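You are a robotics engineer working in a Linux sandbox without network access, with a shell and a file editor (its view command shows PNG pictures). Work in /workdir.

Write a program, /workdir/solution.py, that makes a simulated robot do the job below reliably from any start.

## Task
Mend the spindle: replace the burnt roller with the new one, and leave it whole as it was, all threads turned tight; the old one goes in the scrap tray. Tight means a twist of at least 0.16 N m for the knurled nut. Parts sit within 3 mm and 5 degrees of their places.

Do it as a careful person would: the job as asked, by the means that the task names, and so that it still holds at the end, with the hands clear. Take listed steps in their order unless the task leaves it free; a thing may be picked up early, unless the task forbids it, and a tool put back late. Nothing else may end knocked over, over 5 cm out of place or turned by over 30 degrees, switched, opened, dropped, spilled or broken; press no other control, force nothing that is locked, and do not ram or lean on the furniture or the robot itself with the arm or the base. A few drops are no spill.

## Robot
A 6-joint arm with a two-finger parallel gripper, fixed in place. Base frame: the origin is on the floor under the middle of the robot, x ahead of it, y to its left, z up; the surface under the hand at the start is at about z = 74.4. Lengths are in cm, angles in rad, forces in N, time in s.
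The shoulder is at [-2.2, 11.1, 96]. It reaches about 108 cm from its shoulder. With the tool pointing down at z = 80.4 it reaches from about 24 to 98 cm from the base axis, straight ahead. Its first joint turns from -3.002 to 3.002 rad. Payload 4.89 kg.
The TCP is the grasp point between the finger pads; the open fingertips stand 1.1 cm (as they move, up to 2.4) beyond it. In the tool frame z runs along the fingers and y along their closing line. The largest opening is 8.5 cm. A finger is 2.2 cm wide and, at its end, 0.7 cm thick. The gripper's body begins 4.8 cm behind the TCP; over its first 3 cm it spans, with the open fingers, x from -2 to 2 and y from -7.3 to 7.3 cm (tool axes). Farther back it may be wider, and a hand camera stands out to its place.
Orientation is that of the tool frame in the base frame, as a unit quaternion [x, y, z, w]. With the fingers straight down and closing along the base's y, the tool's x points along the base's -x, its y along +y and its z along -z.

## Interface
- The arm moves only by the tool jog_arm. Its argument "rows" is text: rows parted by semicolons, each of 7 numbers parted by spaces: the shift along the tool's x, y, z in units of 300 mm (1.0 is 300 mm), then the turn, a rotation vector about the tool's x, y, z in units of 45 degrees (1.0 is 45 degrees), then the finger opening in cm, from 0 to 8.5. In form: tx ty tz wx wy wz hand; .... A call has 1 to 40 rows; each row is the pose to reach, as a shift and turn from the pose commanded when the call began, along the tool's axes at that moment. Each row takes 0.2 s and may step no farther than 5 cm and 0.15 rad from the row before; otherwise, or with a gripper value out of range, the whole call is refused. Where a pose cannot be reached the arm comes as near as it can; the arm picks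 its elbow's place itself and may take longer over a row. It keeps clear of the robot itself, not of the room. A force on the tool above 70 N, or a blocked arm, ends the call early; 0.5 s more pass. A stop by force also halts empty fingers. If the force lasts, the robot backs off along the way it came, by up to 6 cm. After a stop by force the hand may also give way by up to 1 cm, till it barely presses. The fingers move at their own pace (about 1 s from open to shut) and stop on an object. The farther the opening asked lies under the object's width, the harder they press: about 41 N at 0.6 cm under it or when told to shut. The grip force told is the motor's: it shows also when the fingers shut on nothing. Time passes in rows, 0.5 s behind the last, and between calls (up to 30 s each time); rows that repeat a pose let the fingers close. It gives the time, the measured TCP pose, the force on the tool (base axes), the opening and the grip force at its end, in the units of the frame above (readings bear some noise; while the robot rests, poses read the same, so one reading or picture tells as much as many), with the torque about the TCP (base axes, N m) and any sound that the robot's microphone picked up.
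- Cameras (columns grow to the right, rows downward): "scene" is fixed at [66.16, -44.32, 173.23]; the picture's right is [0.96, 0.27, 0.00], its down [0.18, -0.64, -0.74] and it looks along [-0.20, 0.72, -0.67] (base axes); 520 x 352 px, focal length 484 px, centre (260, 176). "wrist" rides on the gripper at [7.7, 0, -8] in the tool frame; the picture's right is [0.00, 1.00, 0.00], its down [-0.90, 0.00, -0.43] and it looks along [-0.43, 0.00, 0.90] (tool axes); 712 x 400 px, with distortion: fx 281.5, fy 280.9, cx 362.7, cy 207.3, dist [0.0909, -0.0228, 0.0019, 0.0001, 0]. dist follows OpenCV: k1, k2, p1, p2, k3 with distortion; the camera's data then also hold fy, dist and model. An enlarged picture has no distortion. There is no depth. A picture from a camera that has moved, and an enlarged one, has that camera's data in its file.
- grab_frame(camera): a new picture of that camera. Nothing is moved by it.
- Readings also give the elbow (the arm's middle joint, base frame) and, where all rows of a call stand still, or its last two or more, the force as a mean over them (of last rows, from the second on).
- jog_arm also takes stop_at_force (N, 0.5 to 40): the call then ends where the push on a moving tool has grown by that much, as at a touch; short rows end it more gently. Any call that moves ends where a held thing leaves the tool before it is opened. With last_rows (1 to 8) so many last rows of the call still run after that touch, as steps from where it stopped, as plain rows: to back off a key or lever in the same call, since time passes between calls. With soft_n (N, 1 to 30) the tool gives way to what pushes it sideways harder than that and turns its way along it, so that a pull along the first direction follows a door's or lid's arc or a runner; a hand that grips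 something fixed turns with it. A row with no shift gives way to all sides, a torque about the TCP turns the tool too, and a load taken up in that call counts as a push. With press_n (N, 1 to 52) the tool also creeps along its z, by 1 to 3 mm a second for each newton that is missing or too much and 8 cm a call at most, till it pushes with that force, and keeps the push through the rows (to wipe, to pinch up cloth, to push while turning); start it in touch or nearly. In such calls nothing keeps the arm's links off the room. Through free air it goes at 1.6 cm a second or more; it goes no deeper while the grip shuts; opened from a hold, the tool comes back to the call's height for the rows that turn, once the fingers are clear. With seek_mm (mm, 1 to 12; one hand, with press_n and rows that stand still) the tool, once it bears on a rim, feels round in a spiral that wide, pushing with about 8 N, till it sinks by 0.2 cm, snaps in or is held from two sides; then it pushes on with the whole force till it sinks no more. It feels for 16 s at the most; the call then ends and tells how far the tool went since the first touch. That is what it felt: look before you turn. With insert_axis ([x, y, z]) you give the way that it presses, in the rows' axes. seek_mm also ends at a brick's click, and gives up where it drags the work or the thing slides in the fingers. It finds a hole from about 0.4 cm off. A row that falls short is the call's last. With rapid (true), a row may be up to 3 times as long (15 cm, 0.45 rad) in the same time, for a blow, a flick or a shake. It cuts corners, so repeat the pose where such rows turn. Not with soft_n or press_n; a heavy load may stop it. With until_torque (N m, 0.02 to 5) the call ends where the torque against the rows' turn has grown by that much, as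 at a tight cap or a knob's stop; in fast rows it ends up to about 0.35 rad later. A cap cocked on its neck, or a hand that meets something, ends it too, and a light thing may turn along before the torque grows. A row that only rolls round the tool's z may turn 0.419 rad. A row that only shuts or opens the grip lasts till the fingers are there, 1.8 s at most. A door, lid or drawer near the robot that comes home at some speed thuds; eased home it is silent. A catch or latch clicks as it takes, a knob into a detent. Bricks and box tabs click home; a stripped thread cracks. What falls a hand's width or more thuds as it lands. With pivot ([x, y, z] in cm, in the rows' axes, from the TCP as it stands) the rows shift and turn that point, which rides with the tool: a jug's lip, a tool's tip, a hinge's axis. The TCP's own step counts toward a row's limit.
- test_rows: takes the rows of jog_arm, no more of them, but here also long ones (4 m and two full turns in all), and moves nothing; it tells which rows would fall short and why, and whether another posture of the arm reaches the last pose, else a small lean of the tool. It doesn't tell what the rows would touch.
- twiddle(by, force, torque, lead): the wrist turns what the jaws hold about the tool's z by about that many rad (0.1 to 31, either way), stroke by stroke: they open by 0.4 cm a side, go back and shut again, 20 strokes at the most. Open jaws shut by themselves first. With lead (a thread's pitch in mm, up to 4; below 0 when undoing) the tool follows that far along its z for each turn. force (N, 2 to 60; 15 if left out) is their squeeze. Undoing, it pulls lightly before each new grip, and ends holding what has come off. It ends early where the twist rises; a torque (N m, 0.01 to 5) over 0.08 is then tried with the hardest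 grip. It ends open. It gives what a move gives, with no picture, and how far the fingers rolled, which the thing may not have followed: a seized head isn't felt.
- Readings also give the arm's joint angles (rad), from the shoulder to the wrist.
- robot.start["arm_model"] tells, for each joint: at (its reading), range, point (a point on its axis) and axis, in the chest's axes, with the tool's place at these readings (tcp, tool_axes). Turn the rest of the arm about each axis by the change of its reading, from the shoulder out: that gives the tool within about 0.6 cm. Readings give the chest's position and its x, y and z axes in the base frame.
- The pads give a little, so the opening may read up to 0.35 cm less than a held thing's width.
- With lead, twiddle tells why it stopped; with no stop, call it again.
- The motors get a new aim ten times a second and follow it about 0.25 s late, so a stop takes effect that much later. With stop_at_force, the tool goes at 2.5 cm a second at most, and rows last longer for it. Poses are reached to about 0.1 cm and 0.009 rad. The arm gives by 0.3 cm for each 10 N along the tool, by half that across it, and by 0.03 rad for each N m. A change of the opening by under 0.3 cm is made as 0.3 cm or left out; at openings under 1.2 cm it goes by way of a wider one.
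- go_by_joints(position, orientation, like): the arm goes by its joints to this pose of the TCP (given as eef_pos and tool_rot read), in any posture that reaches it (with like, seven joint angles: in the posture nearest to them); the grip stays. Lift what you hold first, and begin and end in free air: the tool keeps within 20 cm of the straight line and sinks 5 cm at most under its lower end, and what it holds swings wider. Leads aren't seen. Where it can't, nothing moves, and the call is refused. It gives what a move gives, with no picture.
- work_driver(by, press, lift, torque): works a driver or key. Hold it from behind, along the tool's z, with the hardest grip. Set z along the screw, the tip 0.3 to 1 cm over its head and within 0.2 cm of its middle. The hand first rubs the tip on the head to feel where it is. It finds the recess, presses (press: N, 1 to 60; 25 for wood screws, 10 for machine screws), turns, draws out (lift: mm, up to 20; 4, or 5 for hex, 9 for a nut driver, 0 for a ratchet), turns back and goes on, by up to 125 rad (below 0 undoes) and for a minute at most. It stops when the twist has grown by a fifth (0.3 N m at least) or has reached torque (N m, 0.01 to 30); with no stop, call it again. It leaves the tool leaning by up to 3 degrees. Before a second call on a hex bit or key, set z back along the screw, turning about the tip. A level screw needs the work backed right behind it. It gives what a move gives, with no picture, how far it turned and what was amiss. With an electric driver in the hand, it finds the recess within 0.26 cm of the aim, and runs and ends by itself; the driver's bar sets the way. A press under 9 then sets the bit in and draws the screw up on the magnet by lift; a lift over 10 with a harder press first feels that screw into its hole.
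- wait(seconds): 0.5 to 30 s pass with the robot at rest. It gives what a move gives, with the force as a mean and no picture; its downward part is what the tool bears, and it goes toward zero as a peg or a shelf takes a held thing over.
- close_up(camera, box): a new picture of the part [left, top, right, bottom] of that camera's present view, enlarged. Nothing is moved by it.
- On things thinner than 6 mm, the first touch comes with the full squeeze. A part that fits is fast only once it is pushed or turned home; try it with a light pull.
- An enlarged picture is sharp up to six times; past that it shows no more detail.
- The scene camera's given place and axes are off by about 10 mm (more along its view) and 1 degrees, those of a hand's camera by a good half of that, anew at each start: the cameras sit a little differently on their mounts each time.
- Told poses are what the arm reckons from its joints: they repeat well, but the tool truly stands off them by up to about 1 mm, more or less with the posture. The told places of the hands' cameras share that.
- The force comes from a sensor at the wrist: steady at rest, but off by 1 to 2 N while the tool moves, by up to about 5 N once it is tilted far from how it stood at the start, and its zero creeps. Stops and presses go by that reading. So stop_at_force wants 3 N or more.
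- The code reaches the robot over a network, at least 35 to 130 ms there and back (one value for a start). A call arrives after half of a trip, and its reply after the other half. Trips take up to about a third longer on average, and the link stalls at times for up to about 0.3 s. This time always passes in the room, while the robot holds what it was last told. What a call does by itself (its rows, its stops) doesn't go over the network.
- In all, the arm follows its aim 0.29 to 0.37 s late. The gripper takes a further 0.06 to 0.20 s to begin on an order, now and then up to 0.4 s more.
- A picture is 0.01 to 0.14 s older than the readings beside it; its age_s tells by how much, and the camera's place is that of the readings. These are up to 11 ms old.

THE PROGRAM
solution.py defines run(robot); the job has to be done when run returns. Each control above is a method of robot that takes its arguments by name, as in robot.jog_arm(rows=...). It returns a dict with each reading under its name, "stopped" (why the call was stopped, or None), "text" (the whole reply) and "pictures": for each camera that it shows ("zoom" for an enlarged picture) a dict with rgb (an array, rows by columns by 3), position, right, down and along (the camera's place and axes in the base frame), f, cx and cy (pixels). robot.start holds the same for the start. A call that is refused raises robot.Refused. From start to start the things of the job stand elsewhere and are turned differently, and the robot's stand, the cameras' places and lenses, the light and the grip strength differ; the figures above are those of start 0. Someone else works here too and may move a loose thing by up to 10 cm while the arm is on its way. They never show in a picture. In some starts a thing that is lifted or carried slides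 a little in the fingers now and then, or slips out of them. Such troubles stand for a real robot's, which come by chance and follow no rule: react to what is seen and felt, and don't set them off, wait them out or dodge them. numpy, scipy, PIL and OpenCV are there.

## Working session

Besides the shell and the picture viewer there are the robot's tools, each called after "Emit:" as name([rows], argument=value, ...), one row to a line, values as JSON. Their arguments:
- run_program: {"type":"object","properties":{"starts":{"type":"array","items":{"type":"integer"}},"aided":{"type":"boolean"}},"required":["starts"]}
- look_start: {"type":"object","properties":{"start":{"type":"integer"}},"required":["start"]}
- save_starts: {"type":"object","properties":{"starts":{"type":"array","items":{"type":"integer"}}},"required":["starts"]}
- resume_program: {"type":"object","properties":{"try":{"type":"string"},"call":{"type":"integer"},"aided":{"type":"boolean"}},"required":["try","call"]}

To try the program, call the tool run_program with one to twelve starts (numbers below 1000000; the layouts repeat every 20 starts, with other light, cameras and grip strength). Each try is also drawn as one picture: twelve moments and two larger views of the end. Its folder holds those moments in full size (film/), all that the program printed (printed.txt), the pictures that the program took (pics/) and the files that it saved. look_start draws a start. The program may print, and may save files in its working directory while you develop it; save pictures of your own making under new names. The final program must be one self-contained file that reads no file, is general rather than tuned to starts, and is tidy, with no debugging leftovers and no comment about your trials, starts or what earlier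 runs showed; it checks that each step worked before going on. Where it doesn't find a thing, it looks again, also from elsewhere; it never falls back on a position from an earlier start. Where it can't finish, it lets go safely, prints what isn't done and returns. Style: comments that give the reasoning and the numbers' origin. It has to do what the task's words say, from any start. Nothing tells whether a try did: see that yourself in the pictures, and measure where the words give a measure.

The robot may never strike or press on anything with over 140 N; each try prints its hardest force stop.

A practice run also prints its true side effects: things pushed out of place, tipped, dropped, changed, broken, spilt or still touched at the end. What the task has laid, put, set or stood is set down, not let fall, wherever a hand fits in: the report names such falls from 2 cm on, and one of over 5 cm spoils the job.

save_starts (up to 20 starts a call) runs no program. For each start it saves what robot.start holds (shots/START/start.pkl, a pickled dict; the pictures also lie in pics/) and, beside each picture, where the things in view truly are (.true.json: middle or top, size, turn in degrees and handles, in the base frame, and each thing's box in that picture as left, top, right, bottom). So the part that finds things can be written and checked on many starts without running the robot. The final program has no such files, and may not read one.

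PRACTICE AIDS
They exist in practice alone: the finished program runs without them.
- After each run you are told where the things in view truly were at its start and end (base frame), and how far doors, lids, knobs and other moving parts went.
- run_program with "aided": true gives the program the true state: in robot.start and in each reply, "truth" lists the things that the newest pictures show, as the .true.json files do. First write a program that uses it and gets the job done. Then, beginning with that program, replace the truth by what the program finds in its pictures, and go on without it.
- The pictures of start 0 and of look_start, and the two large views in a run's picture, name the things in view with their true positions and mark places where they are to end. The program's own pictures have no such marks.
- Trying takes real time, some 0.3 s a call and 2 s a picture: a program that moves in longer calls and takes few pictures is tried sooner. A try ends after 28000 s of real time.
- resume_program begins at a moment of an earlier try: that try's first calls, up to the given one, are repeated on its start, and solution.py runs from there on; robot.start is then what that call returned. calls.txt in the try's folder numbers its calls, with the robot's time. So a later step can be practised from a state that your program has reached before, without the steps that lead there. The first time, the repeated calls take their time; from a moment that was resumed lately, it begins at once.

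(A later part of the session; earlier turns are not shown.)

View /workdir/v/scenes.png

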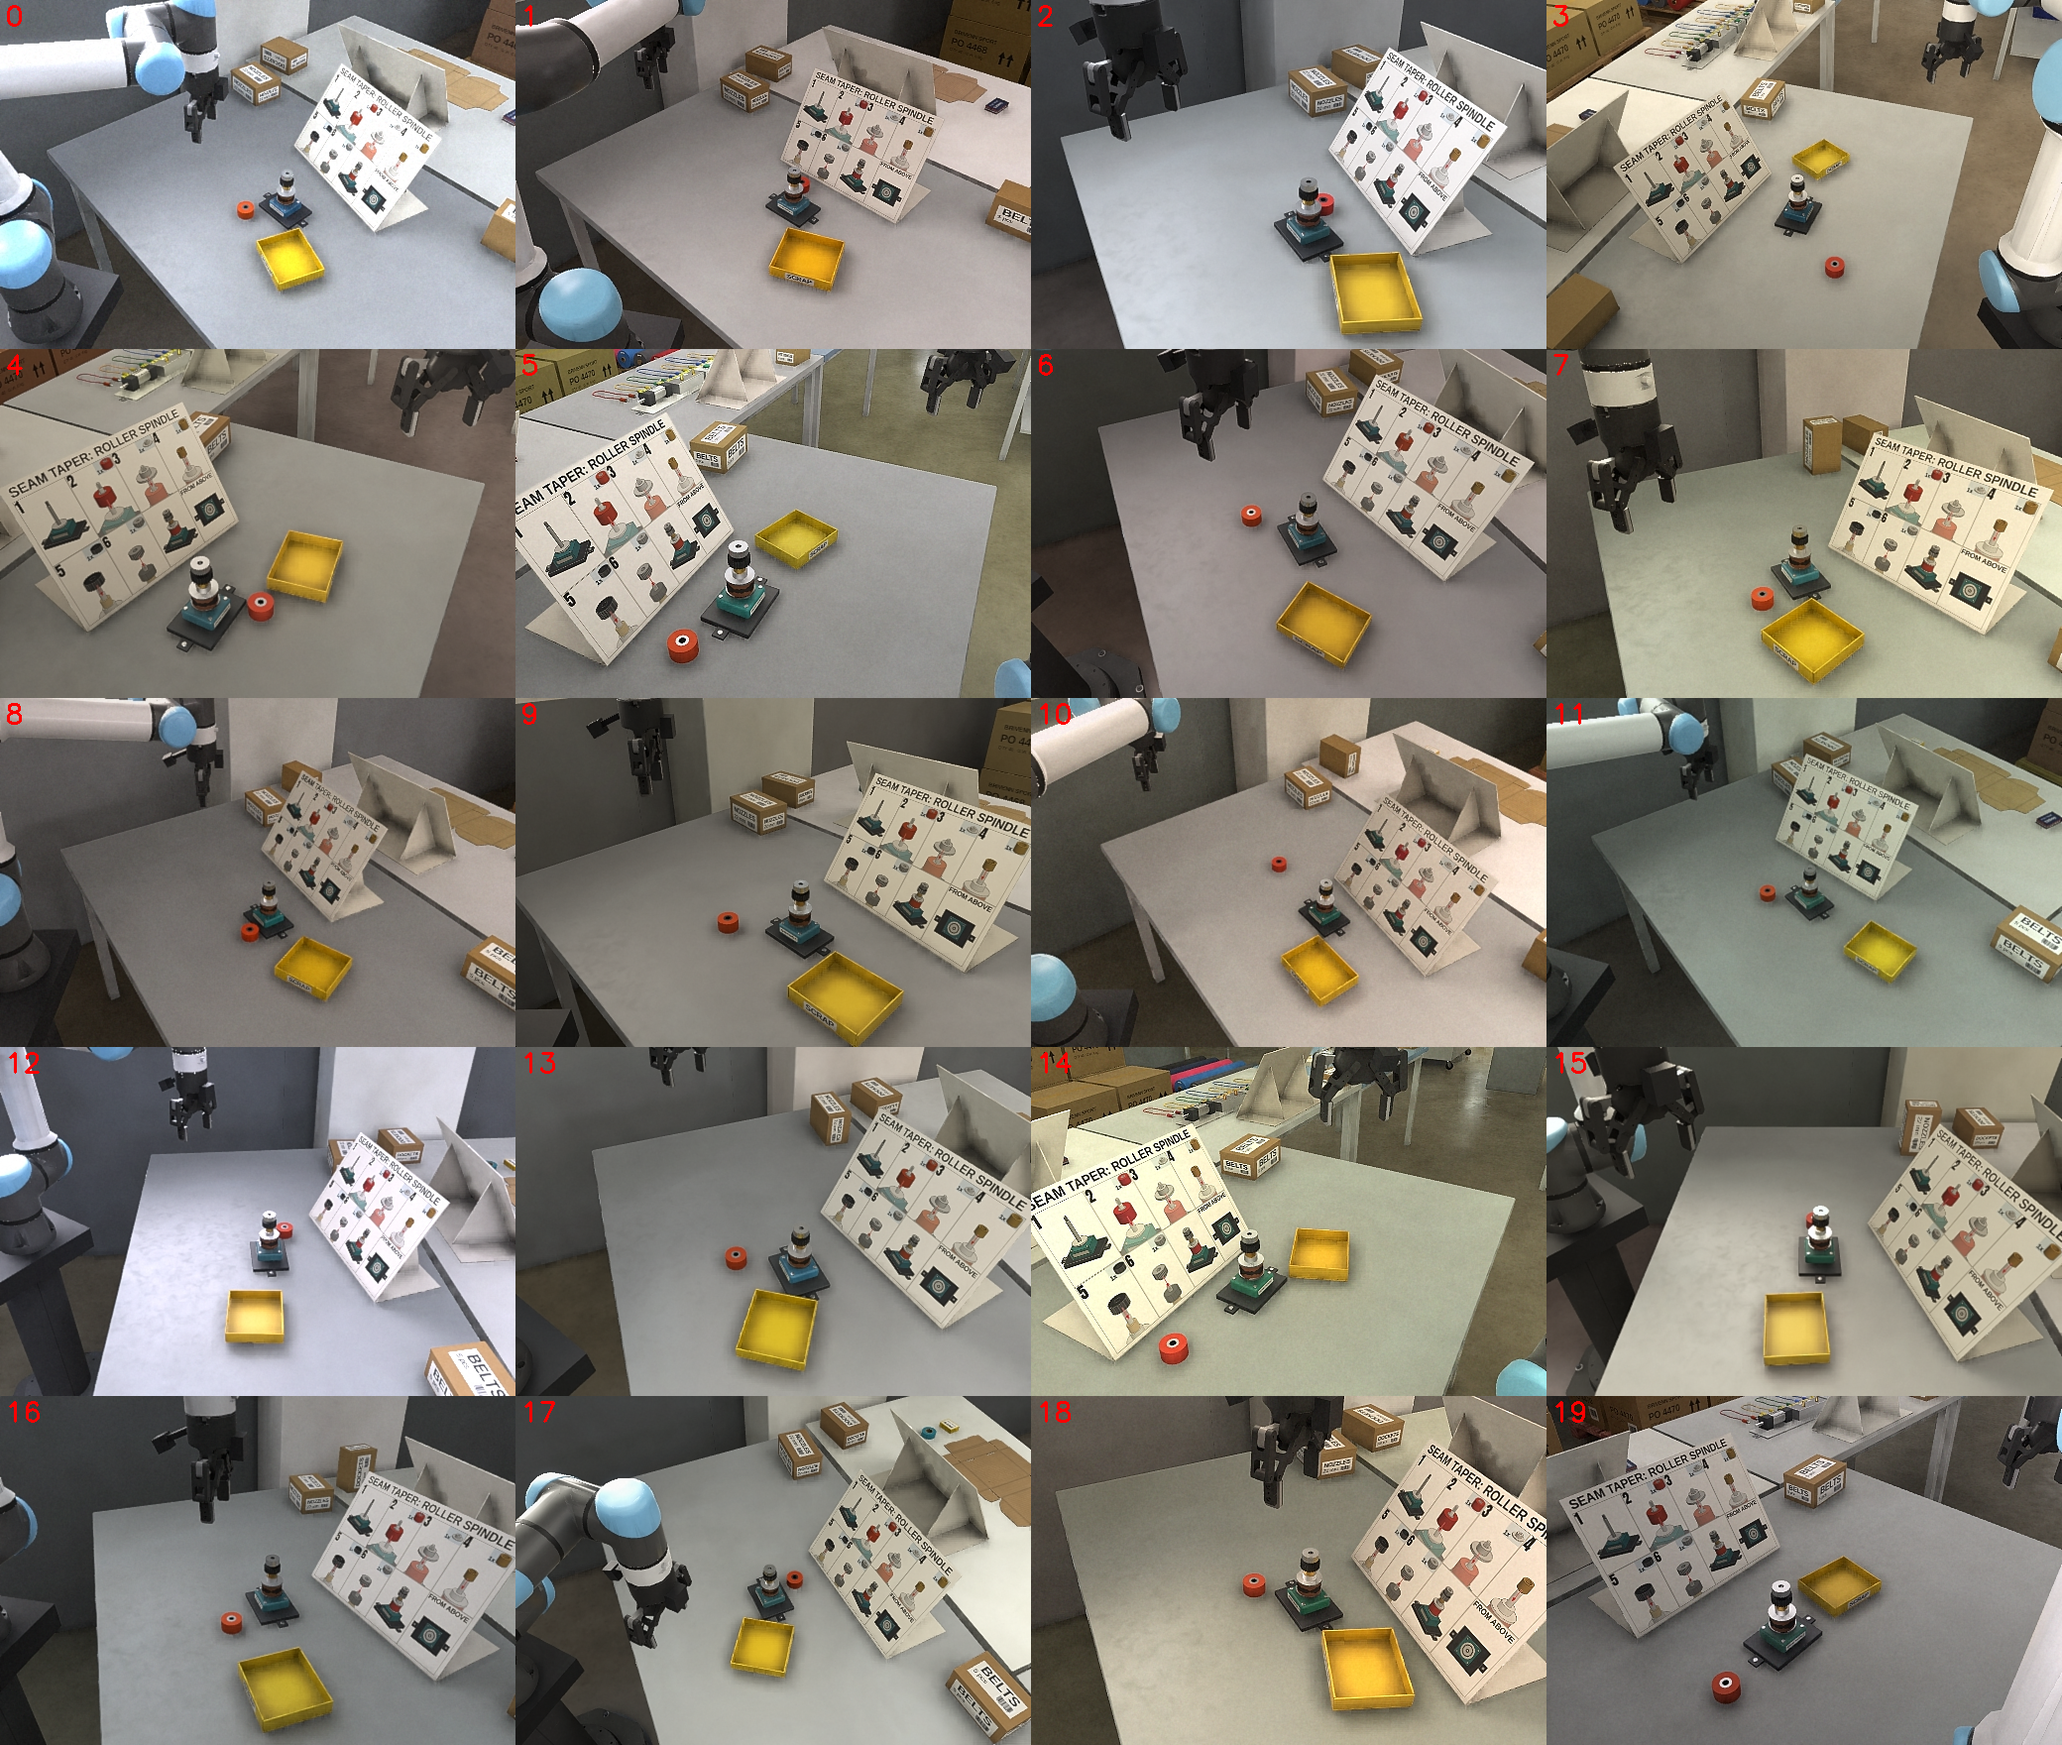

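View /workdir/v/wrists.png

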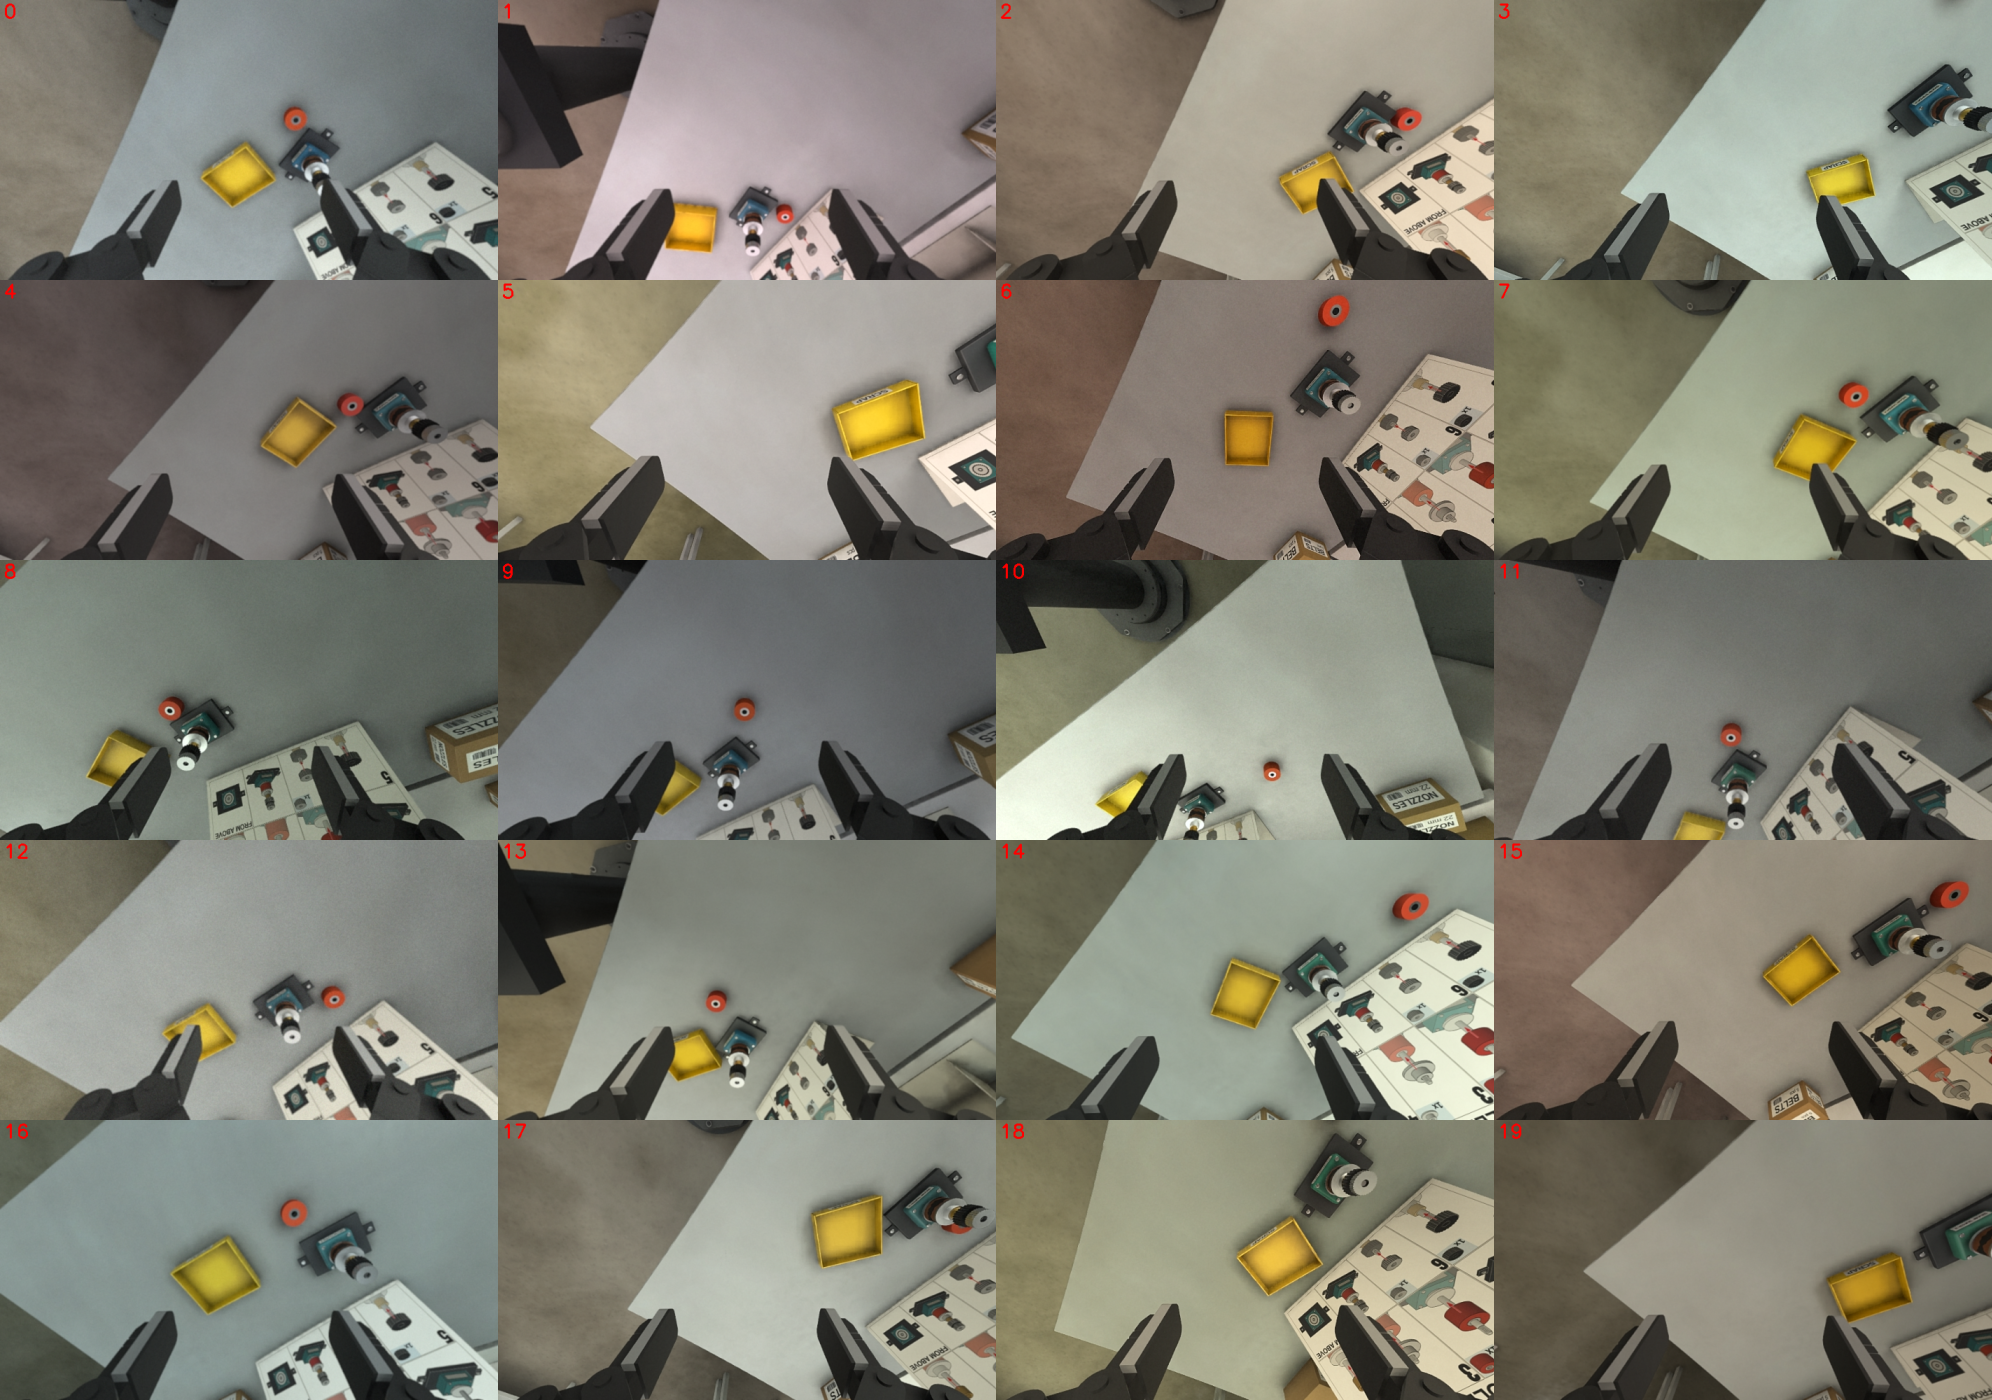

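```bash
cd /workdir; cat > solution.py <<'EOF'
import numpy as np, cv2
def run(robot):
    r=robot.close_up(camera='scene',box=[0,50,260,290])
    print(r['text']); print({k:v for k,v in r['pictures']['zoom'].items() if k!='rgb'}, r['pictures']['zoom']['rgb'].shape)
    r=robot.close_up(camera='scene',box=[160,200,280,310])
    print(r['text']); print({k:v for k,v in r['pictures']['zoom'].items() if k!='rgb'}, r['pictures']['zoom']['rgb'].shape)
    r=robot.close_up(camera='scene',box=[180,205,235,270])
    print(r['text']); print({k:v for k,v in r['pictures']['zoom'].items() if k!='rgb'}, r['pictures']['zoom']['rgb'].shape)
    r=robot.close_up(camera='wrist',box=[480,120,660,250])
    print(r['text']); print({k:v for k,v in r['pictures']['zoom'].items() if k!='rgb'}, r['pictures']['zoom']['rgb'].shape)
    r=robot.jog_arm(rows='0 0.1 0 0 0 0 8.5')
    print(r['text']); print(r.keys(), r['pictures'].keys())
    print(r.get('truth'))
    r=robot.grab_frame(camera='wrist')
    print(r['text']); print(r.keys(), r['pictures'].keys())
    print(r.get('truth'))
    print(dir(robot))
EOF
```

```text
(no output)
```

Emit:
run_program(starts=[4], aided=true)

```text
start 4: the program ran to its end; ended at 2 s after 6 calls; force stops 0; side effects: none; picture: runs/002_start4/film.png
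truly, at the start (base frame, cm): new roller middle [58.1, 37.9, 76.0], turned -73.0 degrees; guide flange middle [59.7, 48.0, 83.2], turned -44.0 degrees; brass spacer middle [59.7, 48.0, 84.8], turned -44.0 degrees; toothed pulley middle [59.7, 48.0, 86.4], turned -44.0 degrees; knurled nut middle [59.7, 48.0, 88.3], turned -138.0 degrees; burnt roller middle [59.7, 48.0, 81.0], turned -44.0 degrees; scrap tray top [66.3, 25.7, 75.0], turned -35.0 degrees
truly, at the end (base frame, cm): new roller middle [58.1, 37.9, 76.0], turned -73.0 degrees; guide flange middle [59.7, 48.0, 83.2], turned -44.0 degrees; brass spacer middle [59.7, 48.0, 84.8], turned -44.0 degrees; toothed pulley middle [59.7, 48.0, 86.4], turned -44.0 degrees; knurled nut middle [59.7, 48.0, 88.3], turned -138.0 degrees; burnt roller middle [59.7, 48.0, 81.0], turned -44.0 degrees; scrap tray top [66.3, 25.7, 75.0], turned -35.0 degrees; scrap tray middle [66.3, 25.7, 76.3], turned -35.0 degrees
77.4]}, {'name': 'guide flange', 'centre': [59.7, 48.0, 83.2], 'size': [5.4, 5.4, 1.6], 'yaw': -44.0, 'tilt': 0, 'foot_top_z': [82.4, 84.0]}, {'name': 'brass spacer', 'centre': [59.7, 48.0, 84.8], 'size': [2.2, 2.2, 1.6], 'yaw': -44.0, 'tilt': 0, 'foot_top_z': [84.0, 85.6]}, {'name': 'toothed pulley', 'centre': [59.7, 48.0, 86.4], 'size': [3.8, 3.8, 1.6], 'yaw': -44.0, 'tilt': 0, 'foot_top_z': [85.6, 87.2]}, {'name': 'knurled nut', 'centre': [59.7, 48.0, 88.3], 'size': [3.3, 3.3, 1.8], 'yaw': -138.0, 'tilt': 0, 'foot_top_z': [87.4, 89.2]}, {'name': 'burnt roller', 'centre': [59.7, 48.0, 81.0], 'size': [5.0, 5.0, 2.8], 'yaw': -44.0, 'tilt': 0, 'foot_top_z': [79.6, 82.4]}, {'name': 'scrap tray', 'top': [66.3, 25.7, 75.0], 'size': [14.0, 10.8], 'yaw': -35.0}, {'name': 'scrap tray', 'centre': [66.3, 25.7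, 76.3], 'size': [15.6, 12.3, 3.2], 'yaw': -35.0, 'tilt': 0, 'foot_top_z': [74.6, 77.9]}]
taken
dict_keys(['stopped', 'text', 'taken', 'truth', 'pictures']) dict_keys(['wrist'])
[{'name': 'new roller', 'centre': [58.1, 37.9, 76.0], 'size': [5.0, 5.0, 2.8], 'yaw': -73.0, 'tilt': 0, 'foot_top_z': [74.7, 77.4]}, {'name': 'guide flange', 'centre': [59.7, 48.0, 83.2], 'size': [5.4, 5.4, 1.6], 'yaw': -44.0, 'tilt': 0, 'foot_top_z': [82.4, 84.0]}, {'name': 'brass spacer', 'centre': [59.7, 48.0, 84.8], 'size': [2.2, 2.2, 1.6], 'yaw': -44.0, 'tilt': 0, 'foot_top_z': [84.0, 85.6]}, {'name': 'toothed pulley', 'centre': [59.7, 48.0, 86.4], 'size': [3.8, 3.8, 1.6], 'yaw': -44.0, 'tilt': 0, 'foot_top_z': [85.6, 87.2]}, {'name': 'knurled nut', 'centre': [59.7, 48.0, 88.3], 'size': [3.3, 3.3, 1.8], 'yaw': -138.0, 'tilt': 0, 'foot_top_z': [87.4, 89.2]}, {'name': 'burnt roller', 'centre': [59.7, 48.0, 81.0], 'size': [5.0, 5.0, 2.8], 'yaw': -44.0, 'tilt': 0, 'foot_top_z': [79.6, 82.4]}, {'name': 'scrap tray', 'top': [66.3, 25.7, 75.0], 'size': [14.0, 10.8], 'yaw': -35.0}, {'name': 'scrap tray', 'centre': [66.3, 25.7, 76.3], 'size': [15.6, 12.3, 3.2], 'yaw': -35.0, 'tilt': 0, 'foot_top_z': [74.6, 77.9]}]
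['Refused', '__class__', '__copy__', '__deepcopy__', '__delattr__', '__dict__', '__dir__', '__doc__', '__eq__', '__firstlineno__', '__format__', '__ge__', '__getattr__', '__getattribute__', '__getstate__', '__gt__', '__hash__', '__init__', '__init_subclass__', '__le__', '__lt__', '__module__', '__ne__', '__new__', '__reduce__', '__reduce_ex__', '__repr__', '__setattr__', '__sizeof__', '__static_attributes__', '__str__', '__subclasshook__', '__weakref__', '_answer', '_n', 'start']
```

```bash
cd /workdir; ls -R runs/002_start4 | head -50; cut -c1-600 runs/002_start4/printed.txt | head -30; cat runs/002_start4/calls.txt
```

```text
runs/002_start4:
calls.txt
film
film.png
pics
printed.txt
solution.py

runs/002_start4/film:
00_0s.png
01_0s.png
02_0s.png
03_0s.png
04_0s.png
05_0s.png
06_2s.png
07_2s.png
08_2s.png
09_2s.png
10_2s.png
11_2s.png

runs/002_start4/pics:
000_scene.json
000_scene.png
000_wrist.json
000_wrist.png
001_zoom.json
001_zoom.png
002_zoom.json
002_zoom.png
003_zoom.json
003_zoom.png
004_zoom.json
004_zoom.png
006_wrist.json
006_wrist.png
1.47 times; it has an f, cx and cy of its own
{'position': array([  0.66,  52.93, 146.79]), 'right': array([-0.2781, -0.9605,  0.    ]), 'down': array([-0.6026,  0.1745, -0.7787]), 'along': array([ 0.748 , -0.2166, -0.6274]), 'f': 709.2, 'cx': 381.3, 'cy': 184.8, 'age_s': 0.022} (352, 520, 3)
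3.20 times; it has an f, cx and cy of its own
{'position': array([  0.66,  52.93, 146.79]), 'right': array([-0.2781, -0.9605,  0.    ]), 'down': array([-0.6026,  0.1745, -0.7787]), 'along': array([ 0.748 , -0.2166, -0.6274]), 'f': 1547.4, 'cx': 388.0, 'cy': -76.8, 'age_s': 0.032} (352, 520, 3)
5.41 times; it has an f, cx and cy of its own
{'position': array([  0.66,  52.93, 146.79]), 'right': array([-0.2781, -0.9605,  0.    ]), 'down': array([-0.6026,  0.1745, -0.7787]), 'along': array([ 0.748 , -0.2166, -0.6274]), 'f': 2618.6, 'cx': 544.3, 'cy': -157.0, 'age_s': 0.028} (352, 520, 3)
3.11 times; it has an f, cx and cy of its own
{'position': array([ 41.49,  14.28, 123.85]), 'right': array([1.0e-04, 1.0e+00, 2.1e-03]), 'down': array([ 0.9028, -0.001 ,  0.4301]), 'along': array([ 0.4301,  0.0018, -0.9028]), 'f': 875.8, 'cx': -256.2, 'cy': 266.9, 'age_s': 0.023} (398, 712, 3)
time: 1.4
eef_pos: [49.18, 17.27, 115.87]
tool_rot: [0.0, 1.0, -0.001, 0.0]
force: [-0.6, -0.5, 0.0]
wrist_torque: [0.08, -0.09, 0.0]
grip_width: 8.52
grip_force: 0.1
joint angles: [0.089, -0.108, 0.0, 1.634, 1.524, 1.573, 0.089]
elbow: [1.32, 0.3, 138.2]
joints allow a turn about the tool's z of: [2.967, -3.142]
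chest position: [0.01, 0.0, 96.01]
chest axes: [[1.0, 0.0, 0.0], [0.0, 1.0, 0.0], [0.0, 0.0, 1.0]]
dict_keys(['stopped', 'text', 'time', 'eef_pos', 'tool_rot', 'force', 'wrist_torque', 'grip_width', 'grip_force', 'joint angles', 'elbow', "joints allow a turn about the tool's z of", 'chest position', 'chest axes', 'truth', 'pictures']) dict_keys([])
[{'name': 'new roller', 'centre': [58.1, 37.9, 76.0], 'size': [5.0, 5.0, 2.8], 'yaw': -73.0, 'tilt': 0, 'foot_top_z': [74.7, 77.4]}, {'name': 'guide flange', 'centre': [59.7, 48.0, 83.2], 'size': [5.4, 5.4, 1.6], 'yaw': -44.0, 'tilt': 0, 'foot_top_z': [82.4, 84.0]}, {'name': 'brass spacer', 'centre': [59.7, 48.0, 84.8], 'size': [2.2, 2.2, 1.6], 'yaw': -44.0, 'tilt': 0, 'foot_top_z': [84.0, 85.6]}, {'name': 'toothed pulley', 'centre': [59.7, 48.0, 86.4], 'size': [3.8, 3.8, 1.6], 'yaw': -44.0, 'tilt': 0, 'foot_top_z': [85.6, 87.2]}, {'name': 'knurled nut', 'centre': [59.7, 48.0, 88.3], 'size': [
taken
dict_keys(['stopped', 'text', 'taken', 'truth', 'pictures']) dict_keys(['wrist'])
[{'name': 'new roller', 'centre': [58.1, 37.9, 76.0], 'size': [5.0, 5.0, 2.8], 'yaw': -73.0, 'tilt': 0, 'foot_top_z': [74.7, 77.4]}, {'name': 'guide flange', 'centre': [59.7, 48.0, 83.2], 'size': [5.4, 5.4, 1.6], 'yaw': -44.0, 'tilt': 0, 'foot_top_z': [82.4, 84.0]}, {'name': 'brass spacer', 'centre': [59.7, 48.0, 84.8], 'size': [2.2, 2.2, 1.6], 'yaw': -44.0, 'tilt': 0, 'foot_top_z': [84.0, 85.6]}, {'name': 'toothed pulley', 'centre': [59.7, 48.0, 86.4], 'size': [3.8, 3.8, 1.6], 'yaw': -44.0, 'tilt': 0, 'foot_top_z': [85.6, 87.2]}, {'name': 'knurled nut', 'centre': [59.7, 48.0, 88.3], 'size': [
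['Refused', '__class__', '__copy__', '__deepcopy__', '__delattr__', '__dict__', '__dir__', '__doc__', '__eq__', '__firstlineno__', '__format__', '__ge__', '__getattr__', '__getattribute__', '__getstate__', '__gt__', '__hash__', '__init__', '__init_subclass__', '__le__', '__lt__', '__module__', '__ne__', '__new__', '__reduce__', '__reduce_ex__', '__repr__', '__setattr__', '__sizeof__', '__static_attributes__', '__str__', '__subclasshook__', '__weakref__', '_answer', '_n', 'start']
1 0.1 s close_up
2 0.2 s close_up
3 0.3 s close_up
4 0.4 s close_up
5 1.4 s jog_arm
6 1.5 s grab_frame
```

```bash
cd /workdir; cat > mont.py <<'EOF'
import sys,cv2,numpy as np
# mont.py out cols scale files...
out=sys.argv[1]; cols=int(sys.argv[2]); sc=float(sys.argv[3]); fs=sys.argv[4:]
ims=[cv2.imread(f) for f in fs]
ims=[cv2.resize(i,None,fx=sc,fy=sc,interpolation=cv2.INTER_AREA if sc<1 else cv2.INTER_CUBIC) for i in ims]
h=max(i.shape[0] for i in ims); w=max(i.shape[1] for i in ims)
rows=(len(ims)+cols-1)//cols
M=np.zeros((rows*h,cols*w,3),np.uint8)
for k,(i,f) in enumerate(zip(ims,fs)):
    p=f.split('/'); cv2.putText(i,(p[1] if len(p)>2 else '')+' '+p[-1][:-4],(3,14),0,0.45,(0,0,255),1)
    M[k//cols*h:k//cols*h+i.shape[0],k%cols*w:k%cols*w+i.shape[1]]=i
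cv2.imwrite(out,M)
EOF
python3 mont.py v/a.png 2 1.3 runs/002_start4/pics/00[1-4]_zoom.png
```

```text
(no output)
```

View /workdir/v/a.png

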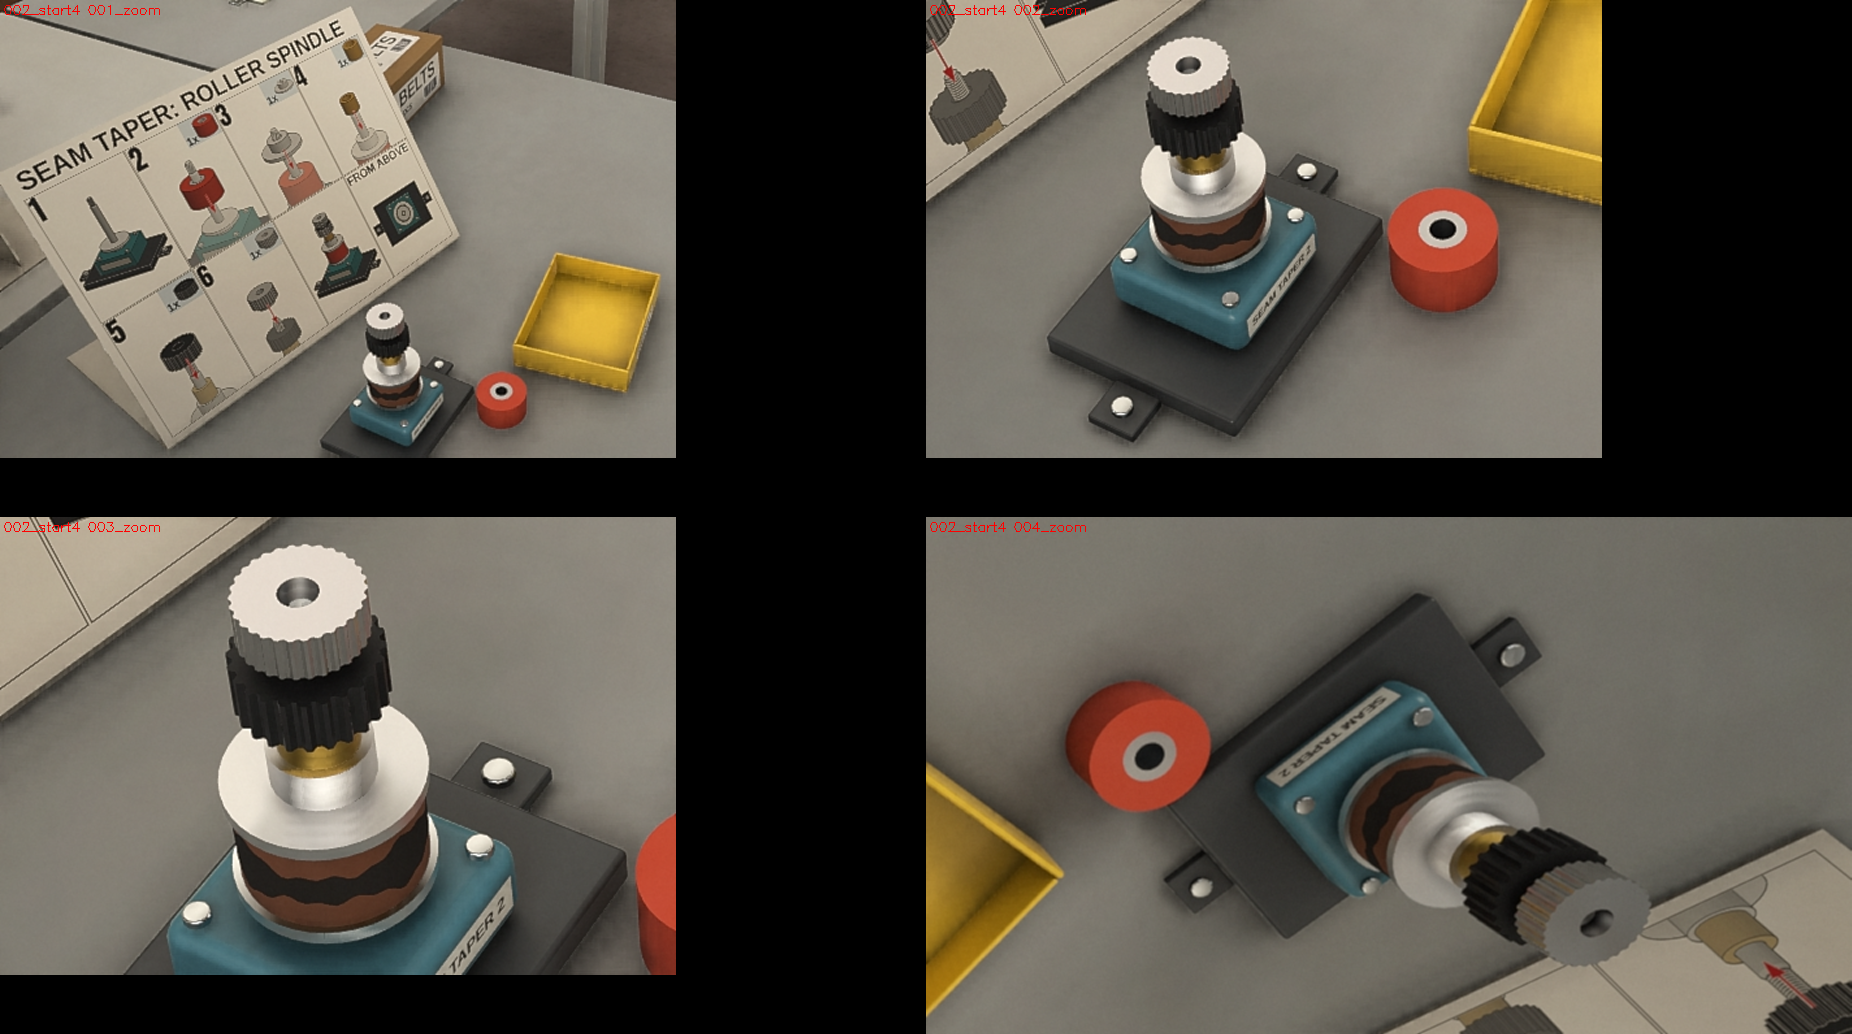

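```bash
cd /workdir; cat > lib0.py <<'EOF'
import numpy as np, cv2, pickle
from scipy.spatial.transform import Rotation as Rot
def down(yaw):
    return Rot.from_euler('z',yaw)*Rot.from_quat([0,1,0,0])
def tip(w):
    s=(w/2-0.5)/5.7
    return 1.1+1.3*(np.sqrt(1-s*s)-0.752)/0.248
class Arm:
    def __init__(s,robot):
        s.r=robot; s.hand=8.5; s.truth={}; s.note(robot.start); s.n=0; s.pics=[]
    def note(s,r):
        for t in r.get('truth',[]) or []:
            if 'centre' in t: s.truth[t['name']]=t
        if 'eef_pos' in r:
            s.last=r; s.p=np.array(r['eef_pos']); s.R=Rot.from_quat(r['tool_rot']); s.F=np.array(r['force']); s.w=r['grip_width']
        return r
    def call(s,name,**k):
        r=s.note(getattr(s.r,name)(**k)); s.n+=1
        if 'eef_pos' in r:
            extra=[l for l in r['text'].split('\n') if not l.startswith(('time','eef_pos','tool_rot','force:','wrist_torque','grip_','joint','elbow','chest'))]
            z=s.R.apply([0,0,1]);x=s.R.apply([-1,0,0])
            print(s.n,name,'t',r['time'],r['eef_pos'],'yaw %.3f lean %.3f %.3f'%(np.arctan2(x[1],x[0]),z[0],z[1]),'F',r['force'],'T',r['wrist_torque'],'w',r['grip_width'],r['grip_force'],r['stopped'] or '',' | '.join(extra))
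        return r
    def move(s,p=None,R=None,hand=None,step=4.0,hold=0,**k):
        p=s.p if p is None else np.array(p,float); R=s.R if R is None else R
        if hand is not None: s.hand=hand
        d=s.R.inv().apply(p-s.p); w=(s.R.inv()*R).as_rotvec()
        n=int(max(1,np.ceil(np.linalg.norm(d)/step),np.ceil(np.linalg.norm(w)/0.14)))
        rows=[np.r_[d/30*f,w/(np.pi/4)*f,s.hand] for f in list(np.arange(1,n+1)/n)+[1]*hold]
        return s.call('jog_arm',rows=';'.join(' '.join('%.5f'%v for v in r) for r in rows),**k)
    def grip(s,w,n=3):
        s.hand=w
        return s.call('jog_arm',rows=';'.join(['0 0 0 0 0 0 %.3f'%w]*n))
    def pic(s,cam='wrist'):
        p=s.call('grab_frame',camera=cam)['pictures'][cam]; s.pics.append((s.n,p,s.p,s.R.as_quat(),dict(s.truth))); return p
    def zoom(s,P,rad,cam='wrist'):
        c=s.r.start['pictures'][cam] if cam=='scene' else None
        if c is None:
            q=s.R.inv().apply(np.array(P)-s.p)-[7.7,0,-8]
            q=np.array([q[1],-0.9028*q[0]-0.4301*q[2],-0.4301*q[0]+0.9028*q[2]]); f,cx,cy=281.5,358,203
        else:
            q=np.array([c['right'],c['down'],c['along']])@(np.array(P)-c['position']); f,cx,cy=c['f'],c['cx'],c['cy']
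        u,v=cx+f*q[0]/q[2],cy+f*q[1]/q[2]; h=f*rad/q[2]
        p=s.call('close_up',camera=cam,box=[int(max(0,u-h)),int(max(0,v-h)),int(u+h),int(min(v+h,400 if cam=='wrist' else 352))])['pictures']['zoom']
        s.pics.append((s.n,p,s.p,s.R.as_quat(),dict(s.truth))); return p
    def show(s,*names):
        for n in names:
            t=s.truth[n]; print('   TRUE',n,t['centre'],t['yaw'],t['tilt'],t['foot_top_z'])
EOF
cat > e1.py <<'EOF'
def run(robot):
    a=Arm(robot)
    nut=a.truth['knurled nut']; c=np.array(nut['centre']); z0=a.truth['new roller']['foot_top_z'][0]
    yaw=np.radians(a.truth['burnt roller']['yaw']+90)
    u=np.array([np.cos(yaw),np.sin(yaw),0]); v=np.array([-u[1],u[0],0])
    R=down(yaw)
    P=c-16*u+8*v
    a.move([P[0],P[1],z0+25],R); a.pic()
    for w in [8.5,6.5,4.8,3.2,2.1,0]:
        a.move([P[0],P[1],z0+3.2],R,hand=w,hold=3)
        a.move([P[0],P[1],z0+0.5],R,step=0.15,stop_at_force=4)
        a.call('wait',seconds=0.5)
        print('tip',w,a.p[2]-z0,tip(w))
    a.move([P[0],P[1],z0+25],R,hand=8.5)
    top=nut['foot_top_z'][1]
    a.move([c[0],c[1],top+10],R); a.pic(); a.zoom([c[0],c[1],top],3)
    a.move([c[0],c[1],top+4],R); a.pic(); a.zoom([c[0],c[1],top],2.5)
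    a.zoom(a.p+[0,0,6],14,'scene')
    a.move([c[0],c[1],top+4],down(yaw-1.57)); a.zoom([c[0],c[1],top],2.5)
    a.zoom(a.p+[0,0,6],14,'scene')
    a.move([c[0],c[1],top+4],R,hand=4.5)
    a.move([c[0],c[1],top-1.3+tip(3.3)],R,hold=2); a.pic(); a.zoom([c[0],c[1],top],2.5)
    a.grip(2.5); a.pic(); a.zoom(c,5,'scene')
    a.show('knurled nut')
    for i in range(4):
        r=a.call('twiddle',by=-12,force=30,lead=-1.25)
        a.zoom(c,5,'scene');a.show('knurled nut')
        if 'off' in r['text']: break
    a.move(a.p+[0,0,3],step=0.5,stop_at_force=10)
    a.zoom(c,5,'scene');a.show('knurled nut')
    a.pic()
EOF
cat lib0.py e1.py > solution.py
```

```text
(no output)
```

Emit:
run_program(starts=[4], aided=true)

```text
start 4: the program ran to its end; ended at 307 s after 49 calls; force stops 0; side effects: taper nut is still touched; picture: runs/003_start4/film.png
truly, at the start (base frame, cm): new roller middle [58.1, 37.9, 76.0], turned -73.0 degrees; guide flange middle [59.7, 48.0, 83.2], turned -44.0 degrees; brass spacer middle [59.7, 48.0, 84.8], turned -44.0 degrees; toothed pulley middle [59.7, 48.0, 86.4], turned -44.0 degrees; knurled nut middle [59.7, 48.0, 88.3], turned -138.0 degrees; burnt roller middle [59.7, 48.0, 81.0], turned -44.0 degrees; scrap tray top [66.3, 25.7, 75.0], turned -35.0 degrees
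truly, at the end (base frame, cm): new roller middle [58.1, 37.9, 76.0], turned -73.0 degrees; guide flange middle [59.7, 48.0, 83.2], turned -44.0 degrees; brass spacer middle [59.7, 48.0, 84.8], turned -44.0 degrees; toothed pulley middle [59.7, 48.0, 86.4], turned -44.0 degrees; knurled nut middle [59.7, 48.0, 91.7], turned -47.0 degrees; burnt roller middle [59.7, 48.0, 81.0], turned -44.0 degrees; scrap tray top [66.3, 25.7, 75.0], turned -35.0 degrees; leaflet middle [81.9, 58.3, 87.9], turned -56.0 degrees; scrap tray middle [66.3, 25.7, 76.3], turned -35.0 degrees
ool changed by as much as was asked; the commanded pose now lies on the row's line, as far along as the tool got
20 wait t 36.4 [42.82, 42.03, 77.03] yaw 0.803 lean -0.002 0.004 F [-0.1, 0.0, -0.2] T [-0.01, 0.01, 0.0] w 0.0 24.5  mean force: [-0.28, -0.09, -0.04]
tip 0 2.3299999999999983 2.3797935587300247
21 jog_arm t 38.3 [42.83, 42.14, 99.68] yaw 0.804 lean 0.001 -0.006 F [-0.7, -0.4, -0.3] T [0.05, -0.1, -0.01] w 8.52 0.1  
22 jog_arm t 40.0 [59.75, 48.02, 99.2] yaw 0.804 lean -0.003 -0.003 F [-0.6, -0.4, -1.0] T [0.05, -0.1, 0.01] w 8.52 0.0  
25 jog_arm t 41.4 [59.73, 47.98, 93.22] yaw 0.801 lean 0.000 0.000 F [-0.2, 0.3, -0.5] T [-0.04, -0.04, 0.01] w 8.52 0.0  
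29 jog_arm t 44.9 [59.68, 48.0, 93.22] yaw -0.769 lean 0.004 0.005 F [-0.6, -0.4, -0.4] T [0.07, -0.08, 0.0] w 8.52 0.1  
32 jog_arm t 48.3 [59.68, 48.01, 93.23] yaw 0.804 lean -0.003 0.001 F [-0.6, -0.1, -0.7] T [0.01, -0.08, 0.0] w 4.52 0.0  
33 jog_arm t 49.6 [59.71, 48.05, 90.18] yaw 0.799 lean -0.002 -0.001 F [-0.7, -0.2, -0.1] T [0.02, -0.09, 0.02] w 4.52 0.1  mean force: [-0.61, 0.05, -0.4]
36 jog_arm t 51.6 [59.61, 47.98, 90.19] yaw 0.801 lean 0.004 -0.000 F [-4.2, 1.1, 0.1] T [-0.07, -0.19, 0.0] w 3.32 25.7  mean force: [-3.31, 0.25, 0.4]
   TRUE knurled nut [59.7, 48.0, 88.3] -138.0 0 [87.4, 89.2]
39 twiddle t 119.6 [59.74, 48.09, 90.52] yaw 0.222 lean 0.004 -0.016 F [-0.7, -0.2, 0.1] T [0.02, -0.09, 0.0] w 5.04 0.0  mean force: [-0.75, -0.32, 0.15] | fingers rolled: -12.008 | strokes: 6
   TRUE knurled nut [59.7, 48.0, 88.6] -172.0 0 [87.7, 89.5]
41 twiddle t 175.7 [59.66, 48.05, 90.79] yaw 2.804 lean 0.009 0.005 F [-1.4, 0.4, -0.1] T [-0.06, -0.21, 0.0] w 5.0 0.0  mean force: [-1.39, 0.4, -0.09] | fingers rolled: -12.008 | strokes: 5
   TRUE knurled nut [59.7, 48.0, 88.8] 153.0 0 [87.9, 89.7]
43 twiddle t 241.3 [59.69, 48.05, 91.19] yaw 2.235 lean -0.004 0.006 F [-1.1, -0.3, -0.2] T [0.03, -0.17, -0.01] w 5.0 0.1  mean force: [-1.16, -0.26, -0.05] | fingers rolled: -12.008 | strokes: 5
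   TRUE knurled nut [59.7, 48.0, 89.1] 119.0 0 [88.2, 90.0]
45 twiddle t 304.6 [59.64, 48.05, 91.38] yaw 3.108 lean -0.012 0.002 F [-1.3, -0.3, -0.1] T [0.05, -0.19, 0.0] w 4.96 0.1  mean force: [-1.22, -0.23, -0.31] | fingers rolled: -10.315 | strokes: 6
   TRUE knurled nut [59.7, 48.0, 89.2] -47.0 0 [88.3, 90.1]
47 jog_arm t 306.7 [59.61, 48.03, 94.42] yaw 3.108 lean -0.010 0.002 F [-1.0, -0.1, -1.2] T [0.01, -0.14, -0.02] w 3.2 23.0  
   TRUE knurled nut [59.7, 48.0, 91.7] -47.0 0 [90.8, 92.6]
```

```bash
cd /workdir; head -22 runs/003_start4/printed.txt | cut -c1-420;  python3 mont.py v/a.png 4 0.7 $(ls runs/003_start4/pics/*.png | tail -n +3)
```

```text
1 jog_arm t 2.5 [42.82, 42.11, 99.67] yaw 0.806 lean -0.001 -0.007 F [-0.3, -0.7, 0.1] T [0.12, -0.04, 0.0] w 8.52 0.0  
3 jog_arm t 5.2 [42.88, 42.13, 77.94] yaw 0.804 lean -0.002 0.004 F [-0.1, 0.1, 0.2] T [-0.03, 0.01, 0.03] w 8.52 0.0  mean force: [0.01, 0.26, -0.15]
4 jog_arm t 9.5 [42.86, 42.09, 75.73] yaw 0.804 lean -0.001 0.002 F [-0.8, 0.3, 0.7] T [-0.04, -0.08, 0.0] w 8.52 0.1 stopped in row 18: the force on the tool changed by as much as was asked; the commanded pose now lies on the row's line, as far along as the tool got stopped in row 18: the force on the tool changed by as much as was asked; the commanded pose now lies on the row's line, as far along as the tool got
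5 wait t 10.6 [42.87, 42.09, 75.74] yaw 0.804 lean -0.002 0.004 F [-0.8, 0.1, 0.8] T [-0.02, -0.08, 0.0] w 8.52 0.2  mean force: [-0.8, 0.24, 0.67]
tip 8.5 1.039999999999992 1.1058180024682602
6 jog_arm t 12.1 [42.79, 42.06, 77.85] yaw 0.795 lean 0.008 0.001 F [0.0, 0.0, -0.9] T [-0.01, 0.0, -0.02] w 6.52 0.1  mean force: [-0.33, -0.14, -0.6]
7 jog_arm t 15.2 [42.81, 42.09, 76.4] yaw 0.804 lean -0.001 0.002 F [-1.2, 0.3, 0.6] T [-0.05, -0.15, 0.0] w 6.52 0.0 stopped in row 12: the force on the tool changed by as much as was asked; the commanded pose now lies on the row's line, as far along as the tool got stopped in row 12: the force on the tool changed by as much as was asked; the commanded pose now lies on the row's line, as far along as the tool got
8 wait t 16.3 [42.81, 42.08, 76.41] yaw 0.804 lean -0.003 0.003 F [-1.2, 0.0, 0.1] T [0.01, -0.16, 0.0] w 6.52 0.1  mean force: [-1.07, 0.2, 0.12]
tip 6.5 1.7099999999999937 1.7495813221201009
9 jog_arm t 17.8 [42.81, 42.05, 77.88] yaw 0.804 lean 0.007 -0.001 F [-1.0, 0.5, -0.2] T [-0.07, -0.14, -0.02] w 4.84 0.0  mean force: [-0.93, 0.32, -0.11]
10 jog_arm t 20.4 [42.78, 42.03, 76.79] yaw 0.804 lean 0.007 -0.001 F [0.0, 0.3, 0.8] T [-0.06, 0.03, 0.02] w 4.84 0.0 stopped in row 10: the force on the tool changed by as much as was asked; the commanded pose now lies on the row's line, as far along as the tool got stopped in row 10: the force on the tool changed by as much as was asked; the commanded pose now lies on the row's line, as far along as the tool got
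11 wait t 21.5 [42.78, 42.03, 76.79] yaw 0.804 lean -0.003 0.003 F [-0.7, -0.6, -0.2] T [0.07, -0.09, 0.02] w 4.84 0.1  mean force: [-0.33, 0.01, 0.38]
tip 4.8 2.0900000000000034 2.100208685712429
12 jog_arm t 23.1 [42.87, 42.04, 77.9] yaw 0.806 lean 0.004 -0.009 F [-1.4, 0.2, -0.8] T [-0.02, -0.19, -0.01] w 3.24 0.1  mean force: [-1.09, 0.11, -0.5]
13 jog_arm t 25.5 [42.88, 42.06, 77.0] yaw 0.803 lean 0.005 -0.007 F [-0.6, -0.2, 0.1] T [0.05, -0.07, 0.0] w 3.24 0.4 stopped in row 9: the force on the tool changed by as much as was asked; the commanded pose now lies on the row's line, as far along as the tool got stopped in row 9: the force on the tool changed by as much as was asked; the commanded pose now lies on the row's line, as far along as the tool got
14 wait t 26.6 [42.89, 42.06, 77.0] yaw 0.803 lean 0.005 -0.007 F [-0.7, -0.4, 0.1] T [0.06, -0.08, 0.0] w 3.24 0.1  mean force: [-0.69, -0.21, 0.21]
tip 3.2 2.299999999999997 2.3014631834585266
15 jog_arm t 28.1 [42.89, 42.07, 77.85] yaw 0.803 lean -0.002 0.004 F [-0.3, -0.3, -0.9] T [0.03, -0.02, -0.01] w 2.12 0.0  mean force: [-0.49, -0.51, -0.78]
16 jog_arm t 30.3 [42.82, 42.04, 77.06] yaw 0.803 lean -0.002 0.004 F [-0.2, -0.2, 0.2] T [0.05, -0.03, 0.0] w 2.12 0.1 stopped in row 8: the force on the tool changed by as much as was asked; the commanded pose now lies on the row's line, as far along as the tool got stopped in row 8: the force on the tool changed by as much as was asked; the commanded pose now lies on the row's line, as far along as the tool got
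17 wait t 31.4 [42.83, 42.04, 77.06] yaw 0.803 lean -0.002 0.004 F [-0.2, 0.0, 0.0] T [0.01, -0.02, 0.0] w 2.12 0.1  mean force: [-0.33, -0.14, 0.11]
tip 2.1 2.3599999999999994 2.375540263611801
18 jog_arm t 33.0 [42.8, 42.03, 77.91] yaw 0.803 lean -0.002 0.004 F [-0.7, -0.2, -0.6] T [0.03, -0.1, -0.02] w 0.0 24.9  mean force: [-0.65, -0.11, -0.54]
```

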